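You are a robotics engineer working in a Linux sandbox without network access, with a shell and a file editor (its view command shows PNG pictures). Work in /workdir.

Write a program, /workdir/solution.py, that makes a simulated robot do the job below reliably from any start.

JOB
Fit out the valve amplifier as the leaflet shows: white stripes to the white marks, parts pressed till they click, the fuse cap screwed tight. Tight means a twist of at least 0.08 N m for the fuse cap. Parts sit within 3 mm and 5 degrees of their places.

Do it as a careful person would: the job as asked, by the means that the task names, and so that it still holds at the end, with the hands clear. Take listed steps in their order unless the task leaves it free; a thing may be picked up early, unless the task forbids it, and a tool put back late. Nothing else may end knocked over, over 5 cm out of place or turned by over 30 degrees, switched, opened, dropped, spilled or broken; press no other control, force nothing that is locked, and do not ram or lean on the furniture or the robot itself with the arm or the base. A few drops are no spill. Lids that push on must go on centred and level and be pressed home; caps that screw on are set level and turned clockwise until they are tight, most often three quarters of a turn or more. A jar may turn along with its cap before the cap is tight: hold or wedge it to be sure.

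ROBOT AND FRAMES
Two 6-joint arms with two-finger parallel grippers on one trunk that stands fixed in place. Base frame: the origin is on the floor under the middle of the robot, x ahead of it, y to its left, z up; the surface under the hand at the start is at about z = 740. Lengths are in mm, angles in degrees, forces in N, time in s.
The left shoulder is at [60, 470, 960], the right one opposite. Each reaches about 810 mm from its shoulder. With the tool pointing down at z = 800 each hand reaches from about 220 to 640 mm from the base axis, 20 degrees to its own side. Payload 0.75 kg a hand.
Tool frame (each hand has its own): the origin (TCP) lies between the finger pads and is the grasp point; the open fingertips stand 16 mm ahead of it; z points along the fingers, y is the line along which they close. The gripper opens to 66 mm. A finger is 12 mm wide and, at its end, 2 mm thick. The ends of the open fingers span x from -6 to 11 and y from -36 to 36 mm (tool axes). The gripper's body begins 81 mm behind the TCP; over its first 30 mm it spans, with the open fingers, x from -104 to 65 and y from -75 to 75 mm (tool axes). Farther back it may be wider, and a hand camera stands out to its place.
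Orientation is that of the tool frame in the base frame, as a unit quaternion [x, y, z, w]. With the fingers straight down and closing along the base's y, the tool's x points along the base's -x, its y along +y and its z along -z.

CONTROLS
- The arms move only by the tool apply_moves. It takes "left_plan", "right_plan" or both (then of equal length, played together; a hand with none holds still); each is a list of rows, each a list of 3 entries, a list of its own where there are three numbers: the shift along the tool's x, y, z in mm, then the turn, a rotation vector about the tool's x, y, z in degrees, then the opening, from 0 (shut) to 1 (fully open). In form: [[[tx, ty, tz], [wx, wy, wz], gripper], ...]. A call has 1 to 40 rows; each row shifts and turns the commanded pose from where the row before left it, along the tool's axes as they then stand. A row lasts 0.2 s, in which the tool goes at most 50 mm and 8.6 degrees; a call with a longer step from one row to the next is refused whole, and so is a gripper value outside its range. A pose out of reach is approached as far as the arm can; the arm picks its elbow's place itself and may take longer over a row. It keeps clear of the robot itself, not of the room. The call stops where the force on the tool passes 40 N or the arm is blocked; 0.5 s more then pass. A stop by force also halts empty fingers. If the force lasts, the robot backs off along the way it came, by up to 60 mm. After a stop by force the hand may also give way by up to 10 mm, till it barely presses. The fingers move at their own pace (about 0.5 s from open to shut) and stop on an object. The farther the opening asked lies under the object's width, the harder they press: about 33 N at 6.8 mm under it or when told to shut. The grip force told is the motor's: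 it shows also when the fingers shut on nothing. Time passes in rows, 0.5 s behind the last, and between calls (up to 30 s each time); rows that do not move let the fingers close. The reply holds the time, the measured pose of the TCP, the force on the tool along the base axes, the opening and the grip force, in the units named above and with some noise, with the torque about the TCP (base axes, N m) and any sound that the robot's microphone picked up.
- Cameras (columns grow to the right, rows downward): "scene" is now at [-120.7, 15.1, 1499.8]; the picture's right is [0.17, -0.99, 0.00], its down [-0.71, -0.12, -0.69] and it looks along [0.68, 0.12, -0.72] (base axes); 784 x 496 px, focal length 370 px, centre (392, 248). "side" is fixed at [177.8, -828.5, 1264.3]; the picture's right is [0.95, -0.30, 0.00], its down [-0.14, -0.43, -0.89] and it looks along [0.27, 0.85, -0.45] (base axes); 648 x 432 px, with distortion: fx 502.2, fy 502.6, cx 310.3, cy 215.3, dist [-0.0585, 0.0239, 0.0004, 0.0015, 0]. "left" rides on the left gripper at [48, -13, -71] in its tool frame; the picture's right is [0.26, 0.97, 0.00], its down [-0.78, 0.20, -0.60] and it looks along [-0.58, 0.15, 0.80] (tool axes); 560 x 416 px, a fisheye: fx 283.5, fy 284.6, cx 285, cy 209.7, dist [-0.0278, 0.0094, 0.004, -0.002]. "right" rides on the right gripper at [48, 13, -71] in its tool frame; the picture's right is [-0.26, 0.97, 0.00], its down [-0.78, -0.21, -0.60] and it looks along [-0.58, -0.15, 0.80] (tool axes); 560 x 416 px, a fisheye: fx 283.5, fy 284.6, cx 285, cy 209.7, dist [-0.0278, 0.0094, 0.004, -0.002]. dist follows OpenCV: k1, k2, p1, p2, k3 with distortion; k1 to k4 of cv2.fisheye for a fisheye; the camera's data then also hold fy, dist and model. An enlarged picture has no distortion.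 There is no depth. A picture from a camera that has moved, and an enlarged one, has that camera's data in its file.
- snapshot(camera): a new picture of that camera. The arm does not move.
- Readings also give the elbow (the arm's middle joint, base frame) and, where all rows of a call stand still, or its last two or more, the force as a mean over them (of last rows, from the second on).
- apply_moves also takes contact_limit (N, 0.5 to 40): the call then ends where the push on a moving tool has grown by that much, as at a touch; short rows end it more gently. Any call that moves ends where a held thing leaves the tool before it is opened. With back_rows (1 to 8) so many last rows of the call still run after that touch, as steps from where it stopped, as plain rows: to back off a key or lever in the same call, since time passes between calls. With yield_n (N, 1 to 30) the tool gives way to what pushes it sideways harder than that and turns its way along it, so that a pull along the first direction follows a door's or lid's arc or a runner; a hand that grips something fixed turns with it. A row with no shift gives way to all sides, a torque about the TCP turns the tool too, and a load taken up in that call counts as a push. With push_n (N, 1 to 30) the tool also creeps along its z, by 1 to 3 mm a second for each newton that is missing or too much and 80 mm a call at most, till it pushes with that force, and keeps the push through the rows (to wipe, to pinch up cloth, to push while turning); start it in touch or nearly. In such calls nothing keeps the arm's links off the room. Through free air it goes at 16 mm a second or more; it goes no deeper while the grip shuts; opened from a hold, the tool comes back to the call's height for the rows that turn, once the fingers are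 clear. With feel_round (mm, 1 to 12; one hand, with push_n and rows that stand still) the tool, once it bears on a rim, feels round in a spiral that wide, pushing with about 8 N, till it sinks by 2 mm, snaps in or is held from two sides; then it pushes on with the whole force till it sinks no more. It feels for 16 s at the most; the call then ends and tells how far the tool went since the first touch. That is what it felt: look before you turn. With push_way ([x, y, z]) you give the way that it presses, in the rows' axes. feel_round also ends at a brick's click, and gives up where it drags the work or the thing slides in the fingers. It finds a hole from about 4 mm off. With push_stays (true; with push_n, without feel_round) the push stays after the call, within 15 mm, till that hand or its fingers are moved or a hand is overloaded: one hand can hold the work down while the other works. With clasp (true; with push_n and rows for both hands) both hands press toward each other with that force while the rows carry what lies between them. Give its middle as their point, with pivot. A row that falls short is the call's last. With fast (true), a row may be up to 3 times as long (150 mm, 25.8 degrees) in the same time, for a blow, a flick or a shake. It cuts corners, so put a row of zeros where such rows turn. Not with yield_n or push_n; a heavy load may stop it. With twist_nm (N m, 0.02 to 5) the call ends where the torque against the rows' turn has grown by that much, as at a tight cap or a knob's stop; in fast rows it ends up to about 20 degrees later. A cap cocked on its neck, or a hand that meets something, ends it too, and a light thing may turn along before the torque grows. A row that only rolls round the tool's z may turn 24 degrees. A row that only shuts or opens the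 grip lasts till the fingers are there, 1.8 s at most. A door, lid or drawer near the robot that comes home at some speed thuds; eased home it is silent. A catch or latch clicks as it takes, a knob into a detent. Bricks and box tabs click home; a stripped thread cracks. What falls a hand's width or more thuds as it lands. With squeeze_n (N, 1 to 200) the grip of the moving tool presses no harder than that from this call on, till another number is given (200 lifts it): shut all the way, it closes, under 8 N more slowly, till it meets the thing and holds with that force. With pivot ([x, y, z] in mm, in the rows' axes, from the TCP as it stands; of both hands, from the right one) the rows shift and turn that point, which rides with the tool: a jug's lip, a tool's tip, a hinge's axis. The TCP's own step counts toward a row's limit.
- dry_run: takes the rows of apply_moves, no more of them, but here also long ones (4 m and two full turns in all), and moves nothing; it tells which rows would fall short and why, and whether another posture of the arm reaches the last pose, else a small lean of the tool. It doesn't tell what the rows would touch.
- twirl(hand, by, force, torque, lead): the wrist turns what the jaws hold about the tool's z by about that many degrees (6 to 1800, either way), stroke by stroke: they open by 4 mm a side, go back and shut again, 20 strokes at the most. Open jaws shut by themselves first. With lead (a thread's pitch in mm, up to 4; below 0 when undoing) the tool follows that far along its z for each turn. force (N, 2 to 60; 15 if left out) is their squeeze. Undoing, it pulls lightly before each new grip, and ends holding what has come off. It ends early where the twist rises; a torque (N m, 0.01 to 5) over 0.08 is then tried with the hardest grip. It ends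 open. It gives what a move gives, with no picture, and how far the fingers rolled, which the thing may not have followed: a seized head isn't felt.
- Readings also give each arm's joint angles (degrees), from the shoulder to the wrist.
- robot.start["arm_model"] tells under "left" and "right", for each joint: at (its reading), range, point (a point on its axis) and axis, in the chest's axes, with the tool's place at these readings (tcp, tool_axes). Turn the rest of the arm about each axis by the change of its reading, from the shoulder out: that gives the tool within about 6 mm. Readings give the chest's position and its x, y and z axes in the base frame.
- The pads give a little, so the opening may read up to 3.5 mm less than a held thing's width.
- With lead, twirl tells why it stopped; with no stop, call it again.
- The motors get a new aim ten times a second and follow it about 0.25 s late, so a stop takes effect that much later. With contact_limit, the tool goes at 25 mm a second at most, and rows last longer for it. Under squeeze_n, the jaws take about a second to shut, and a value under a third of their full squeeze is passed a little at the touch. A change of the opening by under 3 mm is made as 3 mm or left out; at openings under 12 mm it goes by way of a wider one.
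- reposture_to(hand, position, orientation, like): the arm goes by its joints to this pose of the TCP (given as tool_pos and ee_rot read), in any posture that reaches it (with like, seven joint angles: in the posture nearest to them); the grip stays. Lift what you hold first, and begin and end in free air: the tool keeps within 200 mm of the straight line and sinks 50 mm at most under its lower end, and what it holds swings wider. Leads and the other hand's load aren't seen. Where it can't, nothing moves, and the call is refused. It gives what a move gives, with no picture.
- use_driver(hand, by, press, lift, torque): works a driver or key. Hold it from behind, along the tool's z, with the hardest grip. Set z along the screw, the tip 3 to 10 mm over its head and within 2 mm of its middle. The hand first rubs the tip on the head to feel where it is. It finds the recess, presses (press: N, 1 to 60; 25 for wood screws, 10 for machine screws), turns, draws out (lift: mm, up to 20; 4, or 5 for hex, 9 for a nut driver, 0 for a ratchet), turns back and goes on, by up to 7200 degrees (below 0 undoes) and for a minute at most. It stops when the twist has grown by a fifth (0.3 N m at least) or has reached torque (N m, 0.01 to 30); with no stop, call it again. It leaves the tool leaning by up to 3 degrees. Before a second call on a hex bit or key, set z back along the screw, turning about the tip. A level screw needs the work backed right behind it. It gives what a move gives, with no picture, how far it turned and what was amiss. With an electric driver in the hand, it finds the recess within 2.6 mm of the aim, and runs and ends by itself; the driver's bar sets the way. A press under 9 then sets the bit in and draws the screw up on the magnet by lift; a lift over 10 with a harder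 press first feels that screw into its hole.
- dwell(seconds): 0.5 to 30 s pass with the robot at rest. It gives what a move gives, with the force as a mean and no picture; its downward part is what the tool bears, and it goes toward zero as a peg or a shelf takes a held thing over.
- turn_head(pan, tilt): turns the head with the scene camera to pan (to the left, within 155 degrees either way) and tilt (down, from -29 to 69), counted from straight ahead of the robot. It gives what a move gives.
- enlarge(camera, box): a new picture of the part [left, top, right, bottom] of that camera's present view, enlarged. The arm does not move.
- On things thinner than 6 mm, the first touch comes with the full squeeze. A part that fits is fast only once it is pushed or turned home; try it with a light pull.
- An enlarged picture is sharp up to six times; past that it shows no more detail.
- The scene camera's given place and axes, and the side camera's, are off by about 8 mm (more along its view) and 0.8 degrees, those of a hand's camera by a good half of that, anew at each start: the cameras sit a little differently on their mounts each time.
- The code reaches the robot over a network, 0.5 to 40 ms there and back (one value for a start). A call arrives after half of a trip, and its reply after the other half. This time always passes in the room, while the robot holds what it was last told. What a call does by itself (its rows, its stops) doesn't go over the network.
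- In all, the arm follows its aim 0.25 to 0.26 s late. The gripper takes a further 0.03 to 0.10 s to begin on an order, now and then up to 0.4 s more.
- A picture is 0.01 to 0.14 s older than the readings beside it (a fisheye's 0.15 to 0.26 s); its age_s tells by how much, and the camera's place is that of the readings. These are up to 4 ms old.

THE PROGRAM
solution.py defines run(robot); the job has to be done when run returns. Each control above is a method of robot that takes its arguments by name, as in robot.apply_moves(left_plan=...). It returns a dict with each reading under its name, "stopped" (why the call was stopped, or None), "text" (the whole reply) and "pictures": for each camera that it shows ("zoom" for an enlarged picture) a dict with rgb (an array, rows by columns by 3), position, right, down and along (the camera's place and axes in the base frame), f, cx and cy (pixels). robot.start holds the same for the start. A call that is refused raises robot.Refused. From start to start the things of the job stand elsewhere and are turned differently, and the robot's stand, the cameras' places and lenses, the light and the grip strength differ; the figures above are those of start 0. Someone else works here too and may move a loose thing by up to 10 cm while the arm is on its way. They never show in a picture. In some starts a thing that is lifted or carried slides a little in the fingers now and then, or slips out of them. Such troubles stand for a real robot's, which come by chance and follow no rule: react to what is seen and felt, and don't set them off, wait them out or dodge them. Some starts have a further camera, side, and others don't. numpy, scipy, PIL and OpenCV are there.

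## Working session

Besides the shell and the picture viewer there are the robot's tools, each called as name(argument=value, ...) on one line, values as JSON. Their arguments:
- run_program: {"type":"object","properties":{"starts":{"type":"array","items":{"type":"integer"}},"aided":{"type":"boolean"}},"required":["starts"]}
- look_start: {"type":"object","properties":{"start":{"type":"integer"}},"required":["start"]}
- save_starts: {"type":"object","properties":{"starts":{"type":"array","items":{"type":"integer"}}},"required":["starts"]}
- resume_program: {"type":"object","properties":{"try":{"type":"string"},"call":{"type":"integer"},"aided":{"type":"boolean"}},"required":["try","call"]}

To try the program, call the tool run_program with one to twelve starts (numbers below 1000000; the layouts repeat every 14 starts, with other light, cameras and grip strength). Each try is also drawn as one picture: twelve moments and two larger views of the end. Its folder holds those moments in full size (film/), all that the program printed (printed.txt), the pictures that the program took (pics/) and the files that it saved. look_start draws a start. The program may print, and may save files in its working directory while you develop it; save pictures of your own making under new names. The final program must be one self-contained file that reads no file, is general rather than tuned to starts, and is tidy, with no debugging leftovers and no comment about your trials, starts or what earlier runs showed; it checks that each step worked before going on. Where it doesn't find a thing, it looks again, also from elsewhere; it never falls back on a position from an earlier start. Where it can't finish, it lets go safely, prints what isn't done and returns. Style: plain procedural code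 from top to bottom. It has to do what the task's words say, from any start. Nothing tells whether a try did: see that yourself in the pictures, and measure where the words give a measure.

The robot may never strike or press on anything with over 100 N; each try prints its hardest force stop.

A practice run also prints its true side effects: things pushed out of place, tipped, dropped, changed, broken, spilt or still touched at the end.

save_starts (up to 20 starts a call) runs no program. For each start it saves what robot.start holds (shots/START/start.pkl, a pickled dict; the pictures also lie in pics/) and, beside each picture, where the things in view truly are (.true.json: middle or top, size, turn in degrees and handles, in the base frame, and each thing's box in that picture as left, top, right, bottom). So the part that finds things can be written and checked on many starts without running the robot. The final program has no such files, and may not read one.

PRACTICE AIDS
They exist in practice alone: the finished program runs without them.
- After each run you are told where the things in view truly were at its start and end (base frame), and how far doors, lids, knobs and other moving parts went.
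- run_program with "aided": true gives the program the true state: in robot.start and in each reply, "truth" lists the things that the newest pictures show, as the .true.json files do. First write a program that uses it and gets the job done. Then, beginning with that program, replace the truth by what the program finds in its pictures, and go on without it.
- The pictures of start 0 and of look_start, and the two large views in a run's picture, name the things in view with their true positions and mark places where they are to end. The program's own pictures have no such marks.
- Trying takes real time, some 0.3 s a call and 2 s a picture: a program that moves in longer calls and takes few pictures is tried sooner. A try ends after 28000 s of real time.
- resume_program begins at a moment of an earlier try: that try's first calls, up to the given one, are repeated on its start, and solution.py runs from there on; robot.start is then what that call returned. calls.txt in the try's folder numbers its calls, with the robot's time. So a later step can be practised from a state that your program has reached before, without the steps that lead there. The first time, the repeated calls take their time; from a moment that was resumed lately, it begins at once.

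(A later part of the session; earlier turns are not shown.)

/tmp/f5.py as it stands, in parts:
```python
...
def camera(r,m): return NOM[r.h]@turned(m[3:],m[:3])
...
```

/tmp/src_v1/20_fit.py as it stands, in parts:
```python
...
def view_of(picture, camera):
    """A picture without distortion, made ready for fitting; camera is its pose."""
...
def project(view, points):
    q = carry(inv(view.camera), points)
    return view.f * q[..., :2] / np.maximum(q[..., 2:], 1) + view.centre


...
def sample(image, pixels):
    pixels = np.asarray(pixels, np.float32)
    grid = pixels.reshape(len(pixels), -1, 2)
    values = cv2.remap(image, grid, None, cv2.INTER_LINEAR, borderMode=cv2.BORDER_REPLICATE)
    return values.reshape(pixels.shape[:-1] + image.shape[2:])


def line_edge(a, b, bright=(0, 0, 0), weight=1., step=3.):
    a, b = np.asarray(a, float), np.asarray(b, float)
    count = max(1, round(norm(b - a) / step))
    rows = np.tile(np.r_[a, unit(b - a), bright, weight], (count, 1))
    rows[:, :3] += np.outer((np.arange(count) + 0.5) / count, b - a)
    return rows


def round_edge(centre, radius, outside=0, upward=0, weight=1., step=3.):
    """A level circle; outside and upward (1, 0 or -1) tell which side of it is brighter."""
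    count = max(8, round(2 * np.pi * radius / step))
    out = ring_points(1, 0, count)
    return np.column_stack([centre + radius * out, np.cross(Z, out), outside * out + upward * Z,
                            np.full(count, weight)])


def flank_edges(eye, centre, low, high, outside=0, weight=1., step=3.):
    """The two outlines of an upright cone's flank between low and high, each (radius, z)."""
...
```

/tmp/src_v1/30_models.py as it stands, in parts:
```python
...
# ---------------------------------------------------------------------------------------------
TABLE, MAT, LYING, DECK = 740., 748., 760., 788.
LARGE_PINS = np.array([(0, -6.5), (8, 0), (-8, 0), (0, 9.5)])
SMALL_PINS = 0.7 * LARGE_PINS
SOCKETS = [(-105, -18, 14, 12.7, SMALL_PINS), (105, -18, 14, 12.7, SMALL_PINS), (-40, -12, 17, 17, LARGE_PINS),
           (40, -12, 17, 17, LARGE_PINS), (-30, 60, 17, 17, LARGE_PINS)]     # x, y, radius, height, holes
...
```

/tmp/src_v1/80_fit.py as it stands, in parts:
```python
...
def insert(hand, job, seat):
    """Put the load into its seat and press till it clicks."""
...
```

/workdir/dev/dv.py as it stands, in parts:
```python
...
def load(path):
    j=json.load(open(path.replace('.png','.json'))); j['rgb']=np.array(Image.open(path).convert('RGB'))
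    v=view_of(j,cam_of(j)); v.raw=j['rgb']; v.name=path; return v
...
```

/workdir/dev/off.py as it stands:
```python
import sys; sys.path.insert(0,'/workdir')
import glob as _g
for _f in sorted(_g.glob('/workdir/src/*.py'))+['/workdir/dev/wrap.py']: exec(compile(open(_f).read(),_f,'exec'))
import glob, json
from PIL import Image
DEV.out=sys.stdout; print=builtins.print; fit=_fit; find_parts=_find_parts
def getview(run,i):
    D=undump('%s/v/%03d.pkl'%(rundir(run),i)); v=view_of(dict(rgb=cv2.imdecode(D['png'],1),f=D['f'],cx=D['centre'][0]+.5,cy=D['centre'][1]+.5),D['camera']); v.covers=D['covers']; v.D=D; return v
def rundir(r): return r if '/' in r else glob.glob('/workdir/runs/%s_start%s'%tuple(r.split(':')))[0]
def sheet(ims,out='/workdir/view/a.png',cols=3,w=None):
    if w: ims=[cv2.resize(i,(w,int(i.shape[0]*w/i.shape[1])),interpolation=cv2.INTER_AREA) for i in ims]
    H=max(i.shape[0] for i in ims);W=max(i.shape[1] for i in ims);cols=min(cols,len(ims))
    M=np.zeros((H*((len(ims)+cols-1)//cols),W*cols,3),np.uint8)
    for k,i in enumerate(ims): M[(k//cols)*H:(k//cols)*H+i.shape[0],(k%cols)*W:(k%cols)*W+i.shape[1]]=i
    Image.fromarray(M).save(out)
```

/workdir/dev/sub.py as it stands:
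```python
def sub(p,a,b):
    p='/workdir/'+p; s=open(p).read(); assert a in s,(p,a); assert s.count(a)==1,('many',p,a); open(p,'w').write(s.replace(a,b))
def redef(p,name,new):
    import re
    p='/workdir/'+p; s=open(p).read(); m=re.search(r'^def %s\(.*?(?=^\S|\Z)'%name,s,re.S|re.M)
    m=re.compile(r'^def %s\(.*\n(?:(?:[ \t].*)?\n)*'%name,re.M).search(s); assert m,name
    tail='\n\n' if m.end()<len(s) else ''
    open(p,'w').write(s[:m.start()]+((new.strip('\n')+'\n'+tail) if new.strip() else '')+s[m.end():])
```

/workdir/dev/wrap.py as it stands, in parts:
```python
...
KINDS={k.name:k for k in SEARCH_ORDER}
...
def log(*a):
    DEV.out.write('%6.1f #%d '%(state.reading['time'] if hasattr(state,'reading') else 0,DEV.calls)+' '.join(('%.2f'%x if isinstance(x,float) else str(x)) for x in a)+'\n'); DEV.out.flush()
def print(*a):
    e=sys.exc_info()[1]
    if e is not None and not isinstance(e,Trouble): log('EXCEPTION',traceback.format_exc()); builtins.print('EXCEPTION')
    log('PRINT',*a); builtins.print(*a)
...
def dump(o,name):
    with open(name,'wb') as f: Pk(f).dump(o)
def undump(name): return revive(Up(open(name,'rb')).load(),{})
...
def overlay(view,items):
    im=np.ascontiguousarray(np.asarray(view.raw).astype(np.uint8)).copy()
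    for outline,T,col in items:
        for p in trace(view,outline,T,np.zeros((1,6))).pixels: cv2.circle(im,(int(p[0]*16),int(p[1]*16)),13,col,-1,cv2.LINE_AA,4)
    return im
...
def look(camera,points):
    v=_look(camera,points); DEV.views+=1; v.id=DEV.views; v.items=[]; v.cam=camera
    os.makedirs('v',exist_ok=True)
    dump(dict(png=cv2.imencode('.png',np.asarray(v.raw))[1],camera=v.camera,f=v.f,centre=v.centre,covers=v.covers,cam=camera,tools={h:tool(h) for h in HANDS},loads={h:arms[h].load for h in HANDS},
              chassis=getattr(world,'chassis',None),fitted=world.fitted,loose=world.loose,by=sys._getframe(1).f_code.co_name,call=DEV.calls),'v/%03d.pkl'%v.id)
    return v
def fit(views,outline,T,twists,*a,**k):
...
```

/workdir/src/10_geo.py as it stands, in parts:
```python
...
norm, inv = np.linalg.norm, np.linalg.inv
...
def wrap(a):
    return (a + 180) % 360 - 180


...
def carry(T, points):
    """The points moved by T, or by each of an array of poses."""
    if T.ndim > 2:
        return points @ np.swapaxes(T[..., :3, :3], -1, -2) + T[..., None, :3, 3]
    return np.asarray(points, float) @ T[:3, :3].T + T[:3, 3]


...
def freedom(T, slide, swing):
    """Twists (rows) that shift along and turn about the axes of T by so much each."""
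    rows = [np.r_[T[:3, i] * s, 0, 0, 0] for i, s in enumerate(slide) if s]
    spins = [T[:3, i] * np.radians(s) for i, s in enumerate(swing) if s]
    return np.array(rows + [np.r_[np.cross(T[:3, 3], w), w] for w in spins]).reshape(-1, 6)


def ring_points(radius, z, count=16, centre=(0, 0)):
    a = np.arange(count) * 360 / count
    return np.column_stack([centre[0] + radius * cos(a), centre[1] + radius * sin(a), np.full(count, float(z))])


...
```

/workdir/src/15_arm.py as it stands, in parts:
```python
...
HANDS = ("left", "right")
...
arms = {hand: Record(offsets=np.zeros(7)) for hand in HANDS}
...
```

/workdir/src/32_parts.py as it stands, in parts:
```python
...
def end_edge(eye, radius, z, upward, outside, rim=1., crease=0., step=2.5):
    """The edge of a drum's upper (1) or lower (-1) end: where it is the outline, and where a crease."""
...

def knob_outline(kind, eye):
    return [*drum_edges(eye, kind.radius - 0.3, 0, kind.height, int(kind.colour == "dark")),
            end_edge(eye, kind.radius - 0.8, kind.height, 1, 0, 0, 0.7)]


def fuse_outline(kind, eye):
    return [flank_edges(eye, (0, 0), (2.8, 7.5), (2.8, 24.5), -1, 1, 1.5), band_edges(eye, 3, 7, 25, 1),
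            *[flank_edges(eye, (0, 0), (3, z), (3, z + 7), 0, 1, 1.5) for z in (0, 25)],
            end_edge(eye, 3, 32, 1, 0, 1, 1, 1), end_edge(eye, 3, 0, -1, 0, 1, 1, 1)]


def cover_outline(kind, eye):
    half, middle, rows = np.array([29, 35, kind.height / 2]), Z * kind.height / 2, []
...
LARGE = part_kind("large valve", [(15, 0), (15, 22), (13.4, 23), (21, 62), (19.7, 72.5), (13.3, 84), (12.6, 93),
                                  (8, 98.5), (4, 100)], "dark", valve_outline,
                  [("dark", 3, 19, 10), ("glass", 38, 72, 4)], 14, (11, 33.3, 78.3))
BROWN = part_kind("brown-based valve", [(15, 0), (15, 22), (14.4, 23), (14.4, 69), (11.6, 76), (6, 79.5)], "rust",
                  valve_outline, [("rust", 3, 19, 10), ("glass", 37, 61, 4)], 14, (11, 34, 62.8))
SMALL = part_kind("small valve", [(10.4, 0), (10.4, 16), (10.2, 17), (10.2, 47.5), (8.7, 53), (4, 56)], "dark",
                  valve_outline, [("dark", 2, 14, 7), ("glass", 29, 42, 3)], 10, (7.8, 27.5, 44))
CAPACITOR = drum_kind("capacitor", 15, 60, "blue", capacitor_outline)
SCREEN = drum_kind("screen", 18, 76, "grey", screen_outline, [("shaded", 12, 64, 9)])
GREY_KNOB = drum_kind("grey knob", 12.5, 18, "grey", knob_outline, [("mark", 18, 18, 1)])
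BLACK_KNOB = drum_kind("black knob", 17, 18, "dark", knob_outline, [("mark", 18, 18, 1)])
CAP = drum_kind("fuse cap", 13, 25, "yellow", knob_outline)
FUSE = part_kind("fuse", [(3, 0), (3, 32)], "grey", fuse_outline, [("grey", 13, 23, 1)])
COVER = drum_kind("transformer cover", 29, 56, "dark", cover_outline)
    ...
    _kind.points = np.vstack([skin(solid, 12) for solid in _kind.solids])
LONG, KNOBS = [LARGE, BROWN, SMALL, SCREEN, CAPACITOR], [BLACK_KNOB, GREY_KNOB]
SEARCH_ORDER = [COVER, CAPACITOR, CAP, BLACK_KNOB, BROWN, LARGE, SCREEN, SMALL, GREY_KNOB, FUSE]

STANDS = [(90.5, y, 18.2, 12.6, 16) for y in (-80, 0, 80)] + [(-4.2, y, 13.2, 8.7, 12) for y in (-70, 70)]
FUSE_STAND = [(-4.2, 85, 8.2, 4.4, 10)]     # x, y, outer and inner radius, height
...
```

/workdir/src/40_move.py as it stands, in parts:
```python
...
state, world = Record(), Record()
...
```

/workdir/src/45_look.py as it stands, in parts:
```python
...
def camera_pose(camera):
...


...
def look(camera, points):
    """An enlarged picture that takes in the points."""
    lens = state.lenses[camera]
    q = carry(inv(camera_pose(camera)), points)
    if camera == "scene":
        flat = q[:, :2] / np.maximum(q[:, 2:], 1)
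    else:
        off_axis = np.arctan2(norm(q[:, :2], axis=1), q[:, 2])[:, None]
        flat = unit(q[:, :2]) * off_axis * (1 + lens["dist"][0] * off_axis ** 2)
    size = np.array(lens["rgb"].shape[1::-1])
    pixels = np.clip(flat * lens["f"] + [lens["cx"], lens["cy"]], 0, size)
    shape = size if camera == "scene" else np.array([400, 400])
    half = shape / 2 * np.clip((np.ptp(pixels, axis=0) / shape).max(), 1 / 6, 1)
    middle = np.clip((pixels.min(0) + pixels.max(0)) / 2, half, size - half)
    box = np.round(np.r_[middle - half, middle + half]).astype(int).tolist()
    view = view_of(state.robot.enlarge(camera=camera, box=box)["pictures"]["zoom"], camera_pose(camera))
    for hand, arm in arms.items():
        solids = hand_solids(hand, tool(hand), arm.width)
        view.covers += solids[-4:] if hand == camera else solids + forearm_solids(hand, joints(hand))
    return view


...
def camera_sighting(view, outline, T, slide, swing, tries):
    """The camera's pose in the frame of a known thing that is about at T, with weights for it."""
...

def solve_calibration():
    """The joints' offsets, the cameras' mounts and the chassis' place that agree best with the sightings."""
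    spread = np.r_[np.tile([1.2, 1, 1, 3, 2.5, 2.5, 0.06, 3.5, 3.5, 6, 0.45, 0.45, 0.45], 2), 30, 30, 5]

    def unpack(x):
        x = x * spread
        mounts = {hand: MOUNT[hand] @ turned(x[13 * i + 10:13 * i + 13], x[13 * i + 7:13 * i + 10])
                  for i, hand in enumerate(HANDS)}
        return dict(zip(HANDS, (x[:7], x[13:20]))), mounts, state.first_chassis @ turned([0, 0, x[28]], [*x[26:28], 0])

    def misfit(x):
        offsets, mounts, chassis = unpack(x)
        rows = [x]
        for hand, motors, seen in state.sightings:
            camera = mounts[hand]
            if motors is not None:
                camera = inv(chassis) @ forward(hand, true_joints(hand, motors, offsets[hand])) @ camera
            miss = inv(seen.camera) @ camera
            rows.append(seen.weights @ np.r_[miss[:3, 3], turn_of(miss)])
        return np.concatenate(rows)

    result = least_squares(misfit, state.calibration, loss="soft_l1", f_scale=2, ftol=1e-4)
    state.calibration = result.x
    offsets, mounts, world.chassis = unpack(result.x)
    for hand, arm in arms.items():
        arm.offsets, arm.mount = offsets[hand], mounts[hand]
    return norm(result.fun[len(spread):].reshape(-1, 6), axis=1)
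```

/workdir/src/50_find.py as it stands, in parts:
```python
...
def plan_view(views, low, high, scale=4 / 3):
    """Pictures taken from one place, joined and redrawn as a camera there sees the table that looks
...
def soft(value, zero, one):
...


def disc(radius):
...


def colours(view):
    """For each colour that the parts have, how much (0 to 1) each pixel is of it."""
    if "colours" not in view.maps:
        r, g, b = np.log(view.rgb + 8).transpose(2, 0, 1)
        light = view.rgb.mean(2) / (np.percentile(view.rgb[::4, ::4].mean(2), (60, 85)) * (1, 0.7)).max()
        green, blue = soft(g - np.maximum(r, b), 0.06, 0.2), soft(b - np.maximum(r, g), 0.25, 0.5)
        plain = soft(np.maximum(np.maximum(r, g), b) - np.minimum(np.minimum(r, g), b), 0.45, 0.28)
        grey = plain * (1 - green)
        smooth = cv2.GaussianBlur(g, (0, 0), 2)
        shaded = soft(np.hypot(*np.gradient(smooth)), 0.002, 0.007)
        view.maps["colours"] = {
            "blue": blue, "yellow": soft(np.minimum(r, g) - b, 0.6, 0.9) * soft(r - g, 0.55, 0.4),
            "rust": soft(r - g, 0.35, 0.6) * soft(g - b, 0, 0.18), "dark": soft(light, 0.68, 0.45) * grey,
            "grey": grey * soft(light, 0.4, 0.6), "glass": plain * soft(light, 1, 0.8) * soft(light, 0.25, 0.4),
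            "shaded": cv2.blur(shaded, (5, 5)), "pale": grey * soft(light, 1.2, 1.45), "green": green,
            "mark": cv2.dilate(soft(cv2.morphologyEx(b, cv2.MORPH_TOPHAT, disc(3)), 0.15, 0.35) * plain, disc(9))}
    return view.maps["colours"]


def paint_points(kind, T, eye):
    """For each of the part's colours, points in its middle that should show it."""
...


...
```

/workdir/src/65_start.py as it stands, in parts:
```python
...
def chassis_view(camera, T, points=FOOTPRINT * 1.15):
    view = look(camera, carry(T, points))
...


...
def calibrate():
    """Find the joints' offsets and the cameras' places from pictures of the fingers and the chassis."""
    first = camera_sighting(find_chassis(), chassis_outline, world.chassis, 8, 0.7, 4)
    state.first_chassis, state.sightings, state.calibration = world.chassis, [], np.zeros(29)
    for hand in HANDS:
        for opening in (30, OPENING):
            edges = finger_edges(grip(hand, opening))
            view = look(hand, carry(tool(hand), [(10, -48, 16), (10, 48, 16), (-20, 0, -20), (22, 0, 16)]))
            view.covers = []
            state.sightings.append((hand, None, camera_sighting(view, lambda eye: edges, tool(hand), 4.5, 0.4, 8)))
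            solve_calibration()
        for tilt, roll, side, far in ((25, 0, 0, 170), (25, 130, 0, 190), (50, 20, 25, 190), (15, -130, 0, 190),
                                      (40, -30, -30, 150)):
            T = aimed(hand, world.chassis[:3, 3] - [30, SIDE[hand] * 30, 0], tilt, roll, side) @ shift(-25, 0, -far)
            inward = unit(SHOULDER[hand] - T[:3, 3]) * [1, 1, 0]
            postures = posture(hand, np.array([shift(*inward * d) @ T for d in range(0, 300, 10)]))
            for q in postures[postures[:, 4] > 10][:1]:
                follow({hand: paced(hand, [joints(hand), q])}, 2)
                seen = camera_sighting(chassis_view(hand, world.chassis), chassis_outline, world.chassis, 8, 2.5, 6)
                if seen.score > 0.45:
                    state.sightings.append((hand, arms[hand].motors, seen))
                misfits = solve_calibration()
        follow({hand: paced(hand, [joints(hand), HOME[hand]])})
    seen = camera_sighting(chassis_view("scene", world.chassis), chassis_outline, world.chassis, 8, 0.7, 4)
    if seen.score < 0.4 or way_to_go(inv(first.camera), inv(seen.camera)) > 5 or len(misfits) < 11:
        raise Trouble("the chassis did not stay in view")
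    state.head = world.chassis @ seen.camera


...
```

View /workdir/view/a.png

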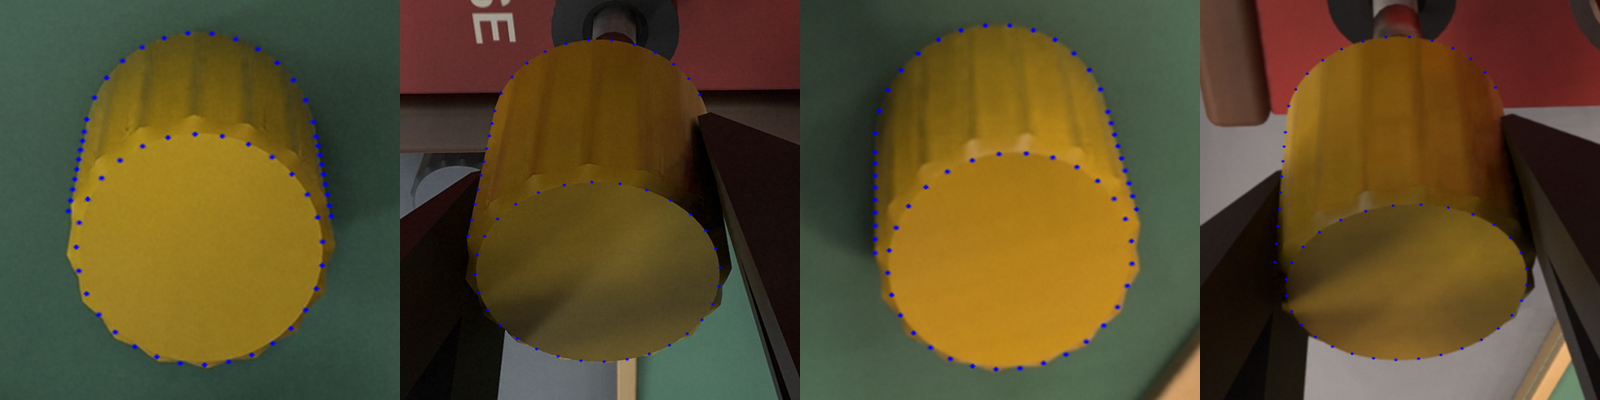

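```bash
cd /workdir; cp -r src /tmp/src_031; cat > /tmp/ed1.py <<'E'
import sys; sys.path.insert(0,'/workdir/dev')
from sub import *
P='/workdir/src/32_parts.py'
redef(P,'knob_outline','''def knob_outline(kind, eye):
    dark, rim = int(kind.colour == "dark"), kind.radius - 1
    rows = [flank_edges(eye, (0, 0), (kind.radius - 0.3, 1), (kind.radius, kind.height - 1.5), dark, 1, 2.5),
            end_edge(eye, kind.radius - 0.3, 0, -1, dark, 1, 0.7), end_edge(eye, rim, kind.height, 1, dark, 1, 0.7)]
    if eye[2] < 0:
        rows.append(round_edge((0, 0, 0), 9.6 if kind is CAP else 3.6, 1, step=1.5))
    if eye[2] > kind.height and kind is not CAP:
        z = kind.height + 0.4
        rows += [line_edge((1.1 * s, -1.8, z), (1.1 * s, -rim, z), -s * X, 1.5, 1) for s in (-1, 1)]
        rows += [line_edge((-0.7, -r, z), (0.7, -r, z), s * Y, 1.5, 0.5) for r, s in ((1.8, -1), (rim, 1))]
    return rows
''')
sub(P,'''"grey", knob_outline, [("mark", 18, 18, 1)])''','''"grey", knob_outline)''')
sub(P,'''"dark", knob_outline, [("mark", 18, 18, 1)])''','''"dark", knob_outline)''')
sub(P,'''LONG, KNOBS = [LARGE, BROWN, SMALL, SCREEN, CAPACITOR], [BLACK_KNOB, GREY_KNOB]
''','''LONG, KNOBS = [LARGE, BROWN, SMALL, SCREEN, CAPACITOR], [BLACK_KNOB, GREY_KNOB]
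STANCES = {COVER: ["standing"], **{kind: ["lying", "standing"] for kind in LONG + [FUSE]},
           **{kind: ["standing", "inverted", "lying"] for kind in KNOBS + [CAP]}}
''')

P='/workdir/src/45_look.py'
sub(P,'''    view = view_of(state.robot.enlarge(camera=camera, box=box)["pictures"]["zoom"], camera_pose(camera))
''','''    picture = state.robot.enlarge(camera=camera, box=box)["pictures"]["zoom"]
    view = view_of({**picture, "rgb": np.float32(picture["rgb"] * state.gains[camera])}, camera_pose(camera))
''')
sub(P,'''def solve_calibration():''','''def table_colour(view, chassis):
    """The colour of the bare table in a view of the chassis: a grey half as bright as the sockets' white tops."""
    tops = carry(chassis, np.vstack([ring_points(r - 3, h, 12, (x, y)) for x, y, r, h, _ in SOCKETS]))
    white = np.percentile(sample(view.rgb, project(view, tops)), 70, axis=0)
    shades = view.rgb[::6, ::6].reshape(-1, 3) / white + 0.001
    greys = shades[(shades.max(1) < 1.3 * shades.min(1)) & (np.abs(shades[:, 1] - 0.52) < 0.17)]
    return 0.52 * white * np.median(np.vstack([greys / greys[:, 1:2], np.ones(3)]), 0)


def solve_calibration():''')

P='/workdir/src/65_start.py'
sub(P,'''    """Find the joints' offsets and the cameras' places from pictures of the fingers and the chassis."""
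''','''    """Find the joints' offsets and the cameras' places and colour casts from pictures of the fingers and the chassis."""
    state.gains, greys = dict.fromkeys(("scene", *HANDS), 1), {}
''')
sub(P,'''                seen = camera_sighting(chassis_view(hand, world.chassis), chassis_outline, world.chassis, 8, 2.5, 6)
                if seen.score > 0.45:
                    state.sightings.append((hand, arms[hand].motors, seen))
''','''                view = chassis_view(hand, world.chassis)
                seen = camera_sighting(view, chassis_outline, world.chassis, 8, 2.5, 6)
                if seen.score > 0.45:
                    state.sightings.append((hand, arms[hand].motors, seen))
                    greys.setdefault(hand, []).append(table_colour(view, view.camera @ inv(seen.camera)))
''')
sub(P,'''    seen = camera_sighting(chassis_view("scene", world.chassis), chassis_outline, world.chassis, 8, 0.7, 4)
''','''    view = chassis_view("scene", world.chassis)
    seen = camera_sighting(view, chassis_outline, world.chassis, 8, 0.7, 4)
''')
sub(P,'''    state.head = world.chassis @ seen.camera
''','''    state.head, greys["scene"] = world.chassis @ seen.camera, [table_colour(view, view.camera @ inv(seen.camera))]
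    state.gains = {camera: TABLE_GREY / np.median(colours_seen, 0) for camera, colours_seen in greys.items()}
''')
sub('/workdir/src/30_models.py','''TABLE, MAT, LYING, DECK = 740., 748., 760., 788.
''','''TABLE, MAT, LYING, DECK = 740., 748., 760., 788.
TABLE_GREY = 100.       # the table's brightness in a balanced picture
''')
sub('/workdir/dev/wrap.py',"cv2.imencode('.png',np.asarray(v.raw))[1]","cv2.imencode('.png',np.clip(np.asarray(v.raw)+.5,0,255).astype(np.uint8))[1]")
sub('/workdir/dev/wrap.py',"np.ascontiguousarray(np.asarray(view.raw).astype(np.uint8))","np.ascontiguousarray(np.clip(view.raw,0,255).astype(np.uint8))")
E
python /tmp/ed1.py; cat >> dev/off.py <<'E'
import re
_gains={}
def gains_of(run):
    """white balance for runs that were recorded without one"""
    if run not in _gains:
        f=rundir(run)+'/gains.pkl'
        if os.path.exists(f): _gains[run]=pickle.load(open(f,'rb'))
        elif int(rundir(run).split('/')[-1][:3])>31: _gains[run]=dict(scene=1,left=1,right=1)
        else:
            G={}
            for i in range(3,18):
                v=getview(run,i); p='%s/v/%03d_camera_sighting.pkl'%(rundir(run),i)
                if v.D['by']=='chassis_view' and os.path.exists(p): G.setdefault(v.D['cam'],[]).append(table_colour(v,undump(p)['pose']))
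            _gains[run]={c:100/np.median(g,0) for c,g in G.items()}; pickle.dump(_gains[run],open(f,'wb'))
    return _gains[run]
def bview(run,i):
    D=undump('%s/v/%03d.pkl'%(rundir(run),i)); v=view_of(dict(rgb=np.float32(cv2.imdecode(D['png'],1)*gains_of(run)[D['cam']]),f=D['f'],cx=D['centre'][0]+.5,cy=D['centre'][1]+.5),D['camera']); v.covers=D['covers']; v.D=D; return v
def views_by(run,by):
    return [int(f[-7:-4]) for f in sorted(glob.glob(rundir(run)+'/v/[0-9][0-9][0-9].pkl')) if undump(f)['by']==by]
state.reading={'time':0}
RUNS=['031:43','031:46','031:47','031:49','031:50','031:53','031:54','024:28','024:30','024:31','024:34','024:37','024:38']
E
export OMP_NUM_THREADS=1 OPENBLAS_NUM_THREADS=1; cat > /tmp/c2.py <<'E'
exec(open('/workdir/dev/off.py').read())
np.set_printoptions(precision=2)
ims=[]
for run in RUNS:
    print(run,{c:(100/g).round() for c,g in gains_of(run).items()})
    tiles=[bview(run,i) for i in range(18,24)]
    plan=plan_view(tiles,(220,-520),(860,620)); ims.append(np.rot90(np.clip(plan.raw,0,255).astype(np.uint8)))
    r,g,b=np.log(plan.rgb+8).transpose(2,0,1); d=g-np.maximum(r,b); L=plan.rgb.mean(2)
    print('    mat green',np.percentile(d[d>.08],(5,50,95)),'mat light',np.percentile(L[d>.1],(5,50,95)),'paper',np.percentile(L[:,-100:],90).round())
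sheet(ims[:12],cols=3,w=560)
E
python /tmp/c2.py
```

```text
Traceback (most recent call last):
  File "/tmp/ed1.py", line 4, in <module>
    redef(P,'knob_outline','''def knob_outline(kind, eye):
    ~~~~~^^^^^^^^^^^^^^^^^^^^^^^^^^^^^^^^^^^^^^^^^^^^^^^^^
  File "/workdir/dev/sub.py", line 5, in redef
    p='/workdir/'+p; s=open(p).read(); m=re.search(r'^def %s\(.*?(?=^\S|\Z)'%name,s,re.S|re.M)
                       ~~~~^^^
FileNotFoundError: [Errno 2] No such file or directory: '/workdir//workdir/src/32_parts.py'
Traceback (most recent call last):
  File "/tmp/c2.py", line 5, in <module>
    print(run,{c:(100/g).round() for c,g in gains_of(run).items()})
                                            ~~~~~~~~^^^^^
  File "<string>", line 28, in gains_of
NameError: name 'table_colour' is not defined
```

View /workdir/view/a.png

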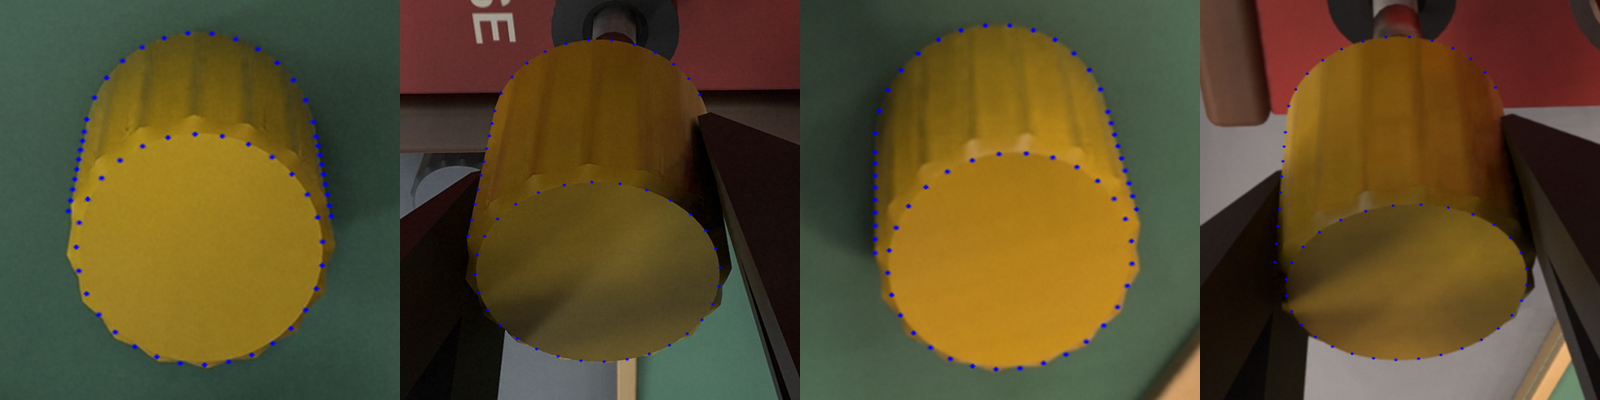

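```bash
cd /workdir; export OMP_NUM_THREADS=1 OPENBLAS_NUM_THREADS=1; sed -i "s#'/workdir/src#'src#; s#sub('/workdir/dev#sub('dev#" /tmp/ed1.py; python /tmp/ed1.py && python /tmp/c2.py
```

```text
031:43 {'left': array([98., 97., 97.]), 'right': array([ 99., 101., 101.]), 'scene': array([102., 103., 104.])}
    mat green [0.14 0.19 0.21] mat light [54.46 80.98 95.24] paper 176.0
031:46 {'left': array([127., 129., 140.]), 'right': array([126., 132., 144.]), 'scene': array([114., 112., 120.])}
    mat green [0.14 0.19 0.21] mat light [54.18 81.51 93.66] paper 168.0
031:47 {'left': array([105.,  97.,  90.]), 'right': array([130., 119., 114.]), 'scene': array([111., 103., 102.])}
    mat green [0.15 0.19 0.22] mat light [52.36 77.83 91.58] paper 166.0
031:49 {'left': array([99., 95., 93.]), 'right': array([103.,  95.,  92.]), 'scene': array([107., 106., 104.])}
    mat green [0.15 0.19 0.21] mat light [51.17 79.91 89.55] paper 166.0
031:50 {'left': array([112., 109., 116.]), 'right': array([117., 116., 123.]), 'scene': array([113., 111., 117.])}
    mat green [0.16 0.19 0.2 ] mat light [55.39 82.87 92.68] paper 169.0
031:53 {'left': array([97., 96., 96.]), 'right': array([97., 93., 91.]), 'scene': array([121., 114., 111.])}
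    mat green [0.15 0.19 0.2 ] mat light [55.1  81.44 90.54] paper 162.0
031:54 {'left': array([116., 113., 112.]), 'right': array([122., 121., 120.]), 'scene': array([125., 125., 129.])}
    mat green [0.14 0.19 0.2 ] mat light [53.4  81.61 91.95] paper 165.0
024:28 {}Traceback (most recent call last):
  File "/tmp/c2.py", line 6, in <module>
    tiles=[bview(run,i) for i in range(18,24)]
           ~~~~~^^^^^^^
  File "<string>", line 32, in bview
KeyError: 'scene'
```

```bash
cd /workdir; export OMP_NUM_THREADS=1 OPENBLAS_NUM_THREADS=1; cat > /tmp/ed2.py <<'E'
import sys; sys.path.insert(0,'/workdir/dev')
from sub import *
sub('dev/off.py',"""                if v.D['by']=='chassis_view' and os.path.exists(p): G.setdefault(v.D['cam'],[]).append(table_colour(v,undump(p)['pose']))
""","""                if v.D['by']=='chassis_view': G.setdefault(v.D['cam'],[]).append(table_colour(v,undump(p)['pose'] if os.path.exists(p) else v.camera@inv(camera_sighting(v,chassis_outline,v.D['chassis'],8,2.5,6).camera)))
""")
P='src/50_find.py'
sub(P,'''        light = view.rgb.mean(2) / (np.percentile(view.rgb[::4, ::4].mean(2), (60, 85)) * (1, 0.7)).max()
        green, blue = soft(g - np.maximum(r, b), 0.06, 0.2), soft(b - np.maximum(r, g), 0.25, 0.5)
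''','''        light = view.rgb.mean(2) / TABLE_GREY
        green, blue = soft(g - np.maximum(r, b), 0.06, 0.17), soft(b - np.maximum(r, g), 0.25, 0.5)
''')
sub(P,'''            "shaded": cv2.blur(shaded, (5, 5)), "pale": grey * soft(light, 1.2, 1.45), "green": green,
            "mark": cv2.dilate(soft(cv2.morphologyEx(b, cv2.MORPH_TOPHAT, disc(3)), 0.15, 0.35) * plain, disc(9))}
''','''            "shaded": cv2.blur(shaded, (5, 5)), "pale": grey * soft(light, 1.2, 1.45), "green": green}
''')
E
python /tmp/ed2.py; rm -f runs/024_start28/gains.pkl; cat > /tmp/c3.py <<'E'
exec(open('/workdir/dev/off.py').read())
np.set_printoptions(precision=2)
import collections
S=collections.defaultdict(list)
for run in RUNS[:7]:
    L=open(rundir(run)+'/out.txt').read()
    for i,name in re.findall(r'look_closely v(\d+) ([a-z -]+) (?:lying|standing) [3-9]\d/',L):
        v=bview(run,int(i)); T=undump('%s/v/%03d_matched.pkl'%(rundir(run),int(i)))['pose']; kind=KINDS[name]
        if fit([v],kind.outline,T,freedom(T,(1,1,1),(0,0,0)),0).score<.3: continue
        for colour,points in paint_points(kind,T,v.camera[:3,3]):
            px=project(v,points); c=np.median(sample(v.rgb,px),0); r,g,b=np.log(c+8)
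            S[name,colour].append((c.mean(),r-g,g-b,sample(colours(v)[colour],px).mean()))
for k,v in S.items():
    v=np.array(v); print(k,len(v),'light',np.percentile(v[:,0],(0,20,50,80,100)).round(),'r-g',np.percentile(v[:,1],(0,50,100)),'g-b',np.percentile(v[:,2],(0,50,100)),'score',np.percentile(v[:,3],(0,20,50)))
E
python /tmp/c3.py
```

```text
('grey knob', 'grey') 24 light [ 40.  68.  83.  94. 126.] r-g [-0.07 -0.02  0.01] g-b [-0.11 -0.04  0.01] score [0.24 0.75 0.9 ]
('transformer cover', 'dark') 13 light [21. 25. 40. 53. 61.] r-g [-0.05  0.01  0.04] g-b [-0.07 -0.02  0.01] score [0.38 0.67 0.93]
('fuse', 'grey') 6 light [47. 48. 50. 55. 86.] r-g [-0.17 -0.13 -0.05] g-b [0.1  0.19 0.23] score [0.31 0.38 0.4 ]
('fuse cap', 'yellow') 6 light [ 78.  85.  89. 103. 106.] r-g [0.21 0.22 0.23] g-b [0.94 1.2  1.25] score [1. 1. 1.]
('capacitor', 'blue') 13 light [47. 55. 64. 68. 74.] r-g [-0.63 -0.56 -0.46] g-b [-0.67 -0.62 -0.59] score [0.62 0.81 0.87]
('small valve', 'dark') 22 light [ 8. 15. 21. 24. 29.] r-g [-0.02  0.05  0.18] g-b [-0.07 -0.02  0.1 ] score [0.67 0.86 1.  ]
('small valve', 'glass') 22 light [39. 46. 50. 64. 89.] r-g [-0.21 -0.01  0.11] g-b [-0.02  0.01  0.12] score [0.59 0.84 0.95]
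('brown-based valve', 'rust') 7 light [29. 41. 42. 49. 58.] r-g [0.65 0.82 0.87] g-b [0.29 0.44 0.51] score [0.6  0.8  0.84]
('brown-based valve', 'glass') 7 light [39. 45. 53. 64. 94.] r-g [-0.01  0.01  0.03] g-b [-0.    0.02  0.03] score [0.44 0.82 0.9 ]
('screen', 'grey') 13 light [50. 56. 74. 84. 99.] r-g [-0.04  0.01  0.06] g-b [-0.04  0.    0.06] score [0.45 0.68 0.79]
('screen', 'shaded') 13 light [ 51.  55.  68.  91. 118.] r-g [-0.03  0.02  0.05] g-b [-0.04 -0.01  0.03] score [0.66 0.83 0.88]
('large valve', 'dark') 15 light [11. 19. 23. 28. 36.] r-g [-0.06  0.01  0.11] g-b [-0.07 -0.01  0.05] score [0.67 0.89 0.98]
('large valve', 'glass') 15 light [ 40.  43.  50.  64. 104.] r-g [-0.08 -0.    0.02] g-b [-0.01  0.01  0.09] score [0.34 0.88 0.94]
('black knob', 'dark') 12 light [19. 26. 40. 58. 70.] r-g [-0.03  0.02  0.05] g-b [-0.09 -0.02  0.04] score [0.29 0.53 0.68]
```

```bash
cd /workdir; ids=""; for s in 43 47 49 50; do i=$(grep -oE "look_closely v[0-9]+ fuse standing" runs/031_start$s/out.txt | head -1 | grep -oE "[0-9]+"); ids="$ids 031:$s:$i"; done; export OMP_NUM_THREADS=1; python - $ids <<'E'
exec(open('/workdir/dev/off.py').read())
ims=[];ims2=[]
for a in sys.argv[1:]:
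    run,i=a.rsplit(':',1); i=int(i); v=bview(run,i); S=undump('%s/v/%03d_matched.pkl'%(rundir(run),i)); T=S['pose']; v.covers=S['covers']
    c=project(v,carry(T,Z*14)); r=v.f*22/norm(carry(T,Z*14)-v.camera[:3,3])
    M=np.array([[200/r,0,200-c[0]*200/r],[0,200/r,200-c[1]*200/r]]); ims.append(cv2.warpAffine(overlay(v,[(FUSE.outline,T,(255,0,0))]),M,(400,400),flags=cv2.INTER_CUBIC)); ims2.append(cv2.warpAffine(overlay(v,[]),M,(400,400),flags=cv2.INTER_CUBIC))
sheet([(255*(i/255)**.7).astype(np.uint8) for i in ims+ims2],cols=4)
E
```

```text
(no output)
```

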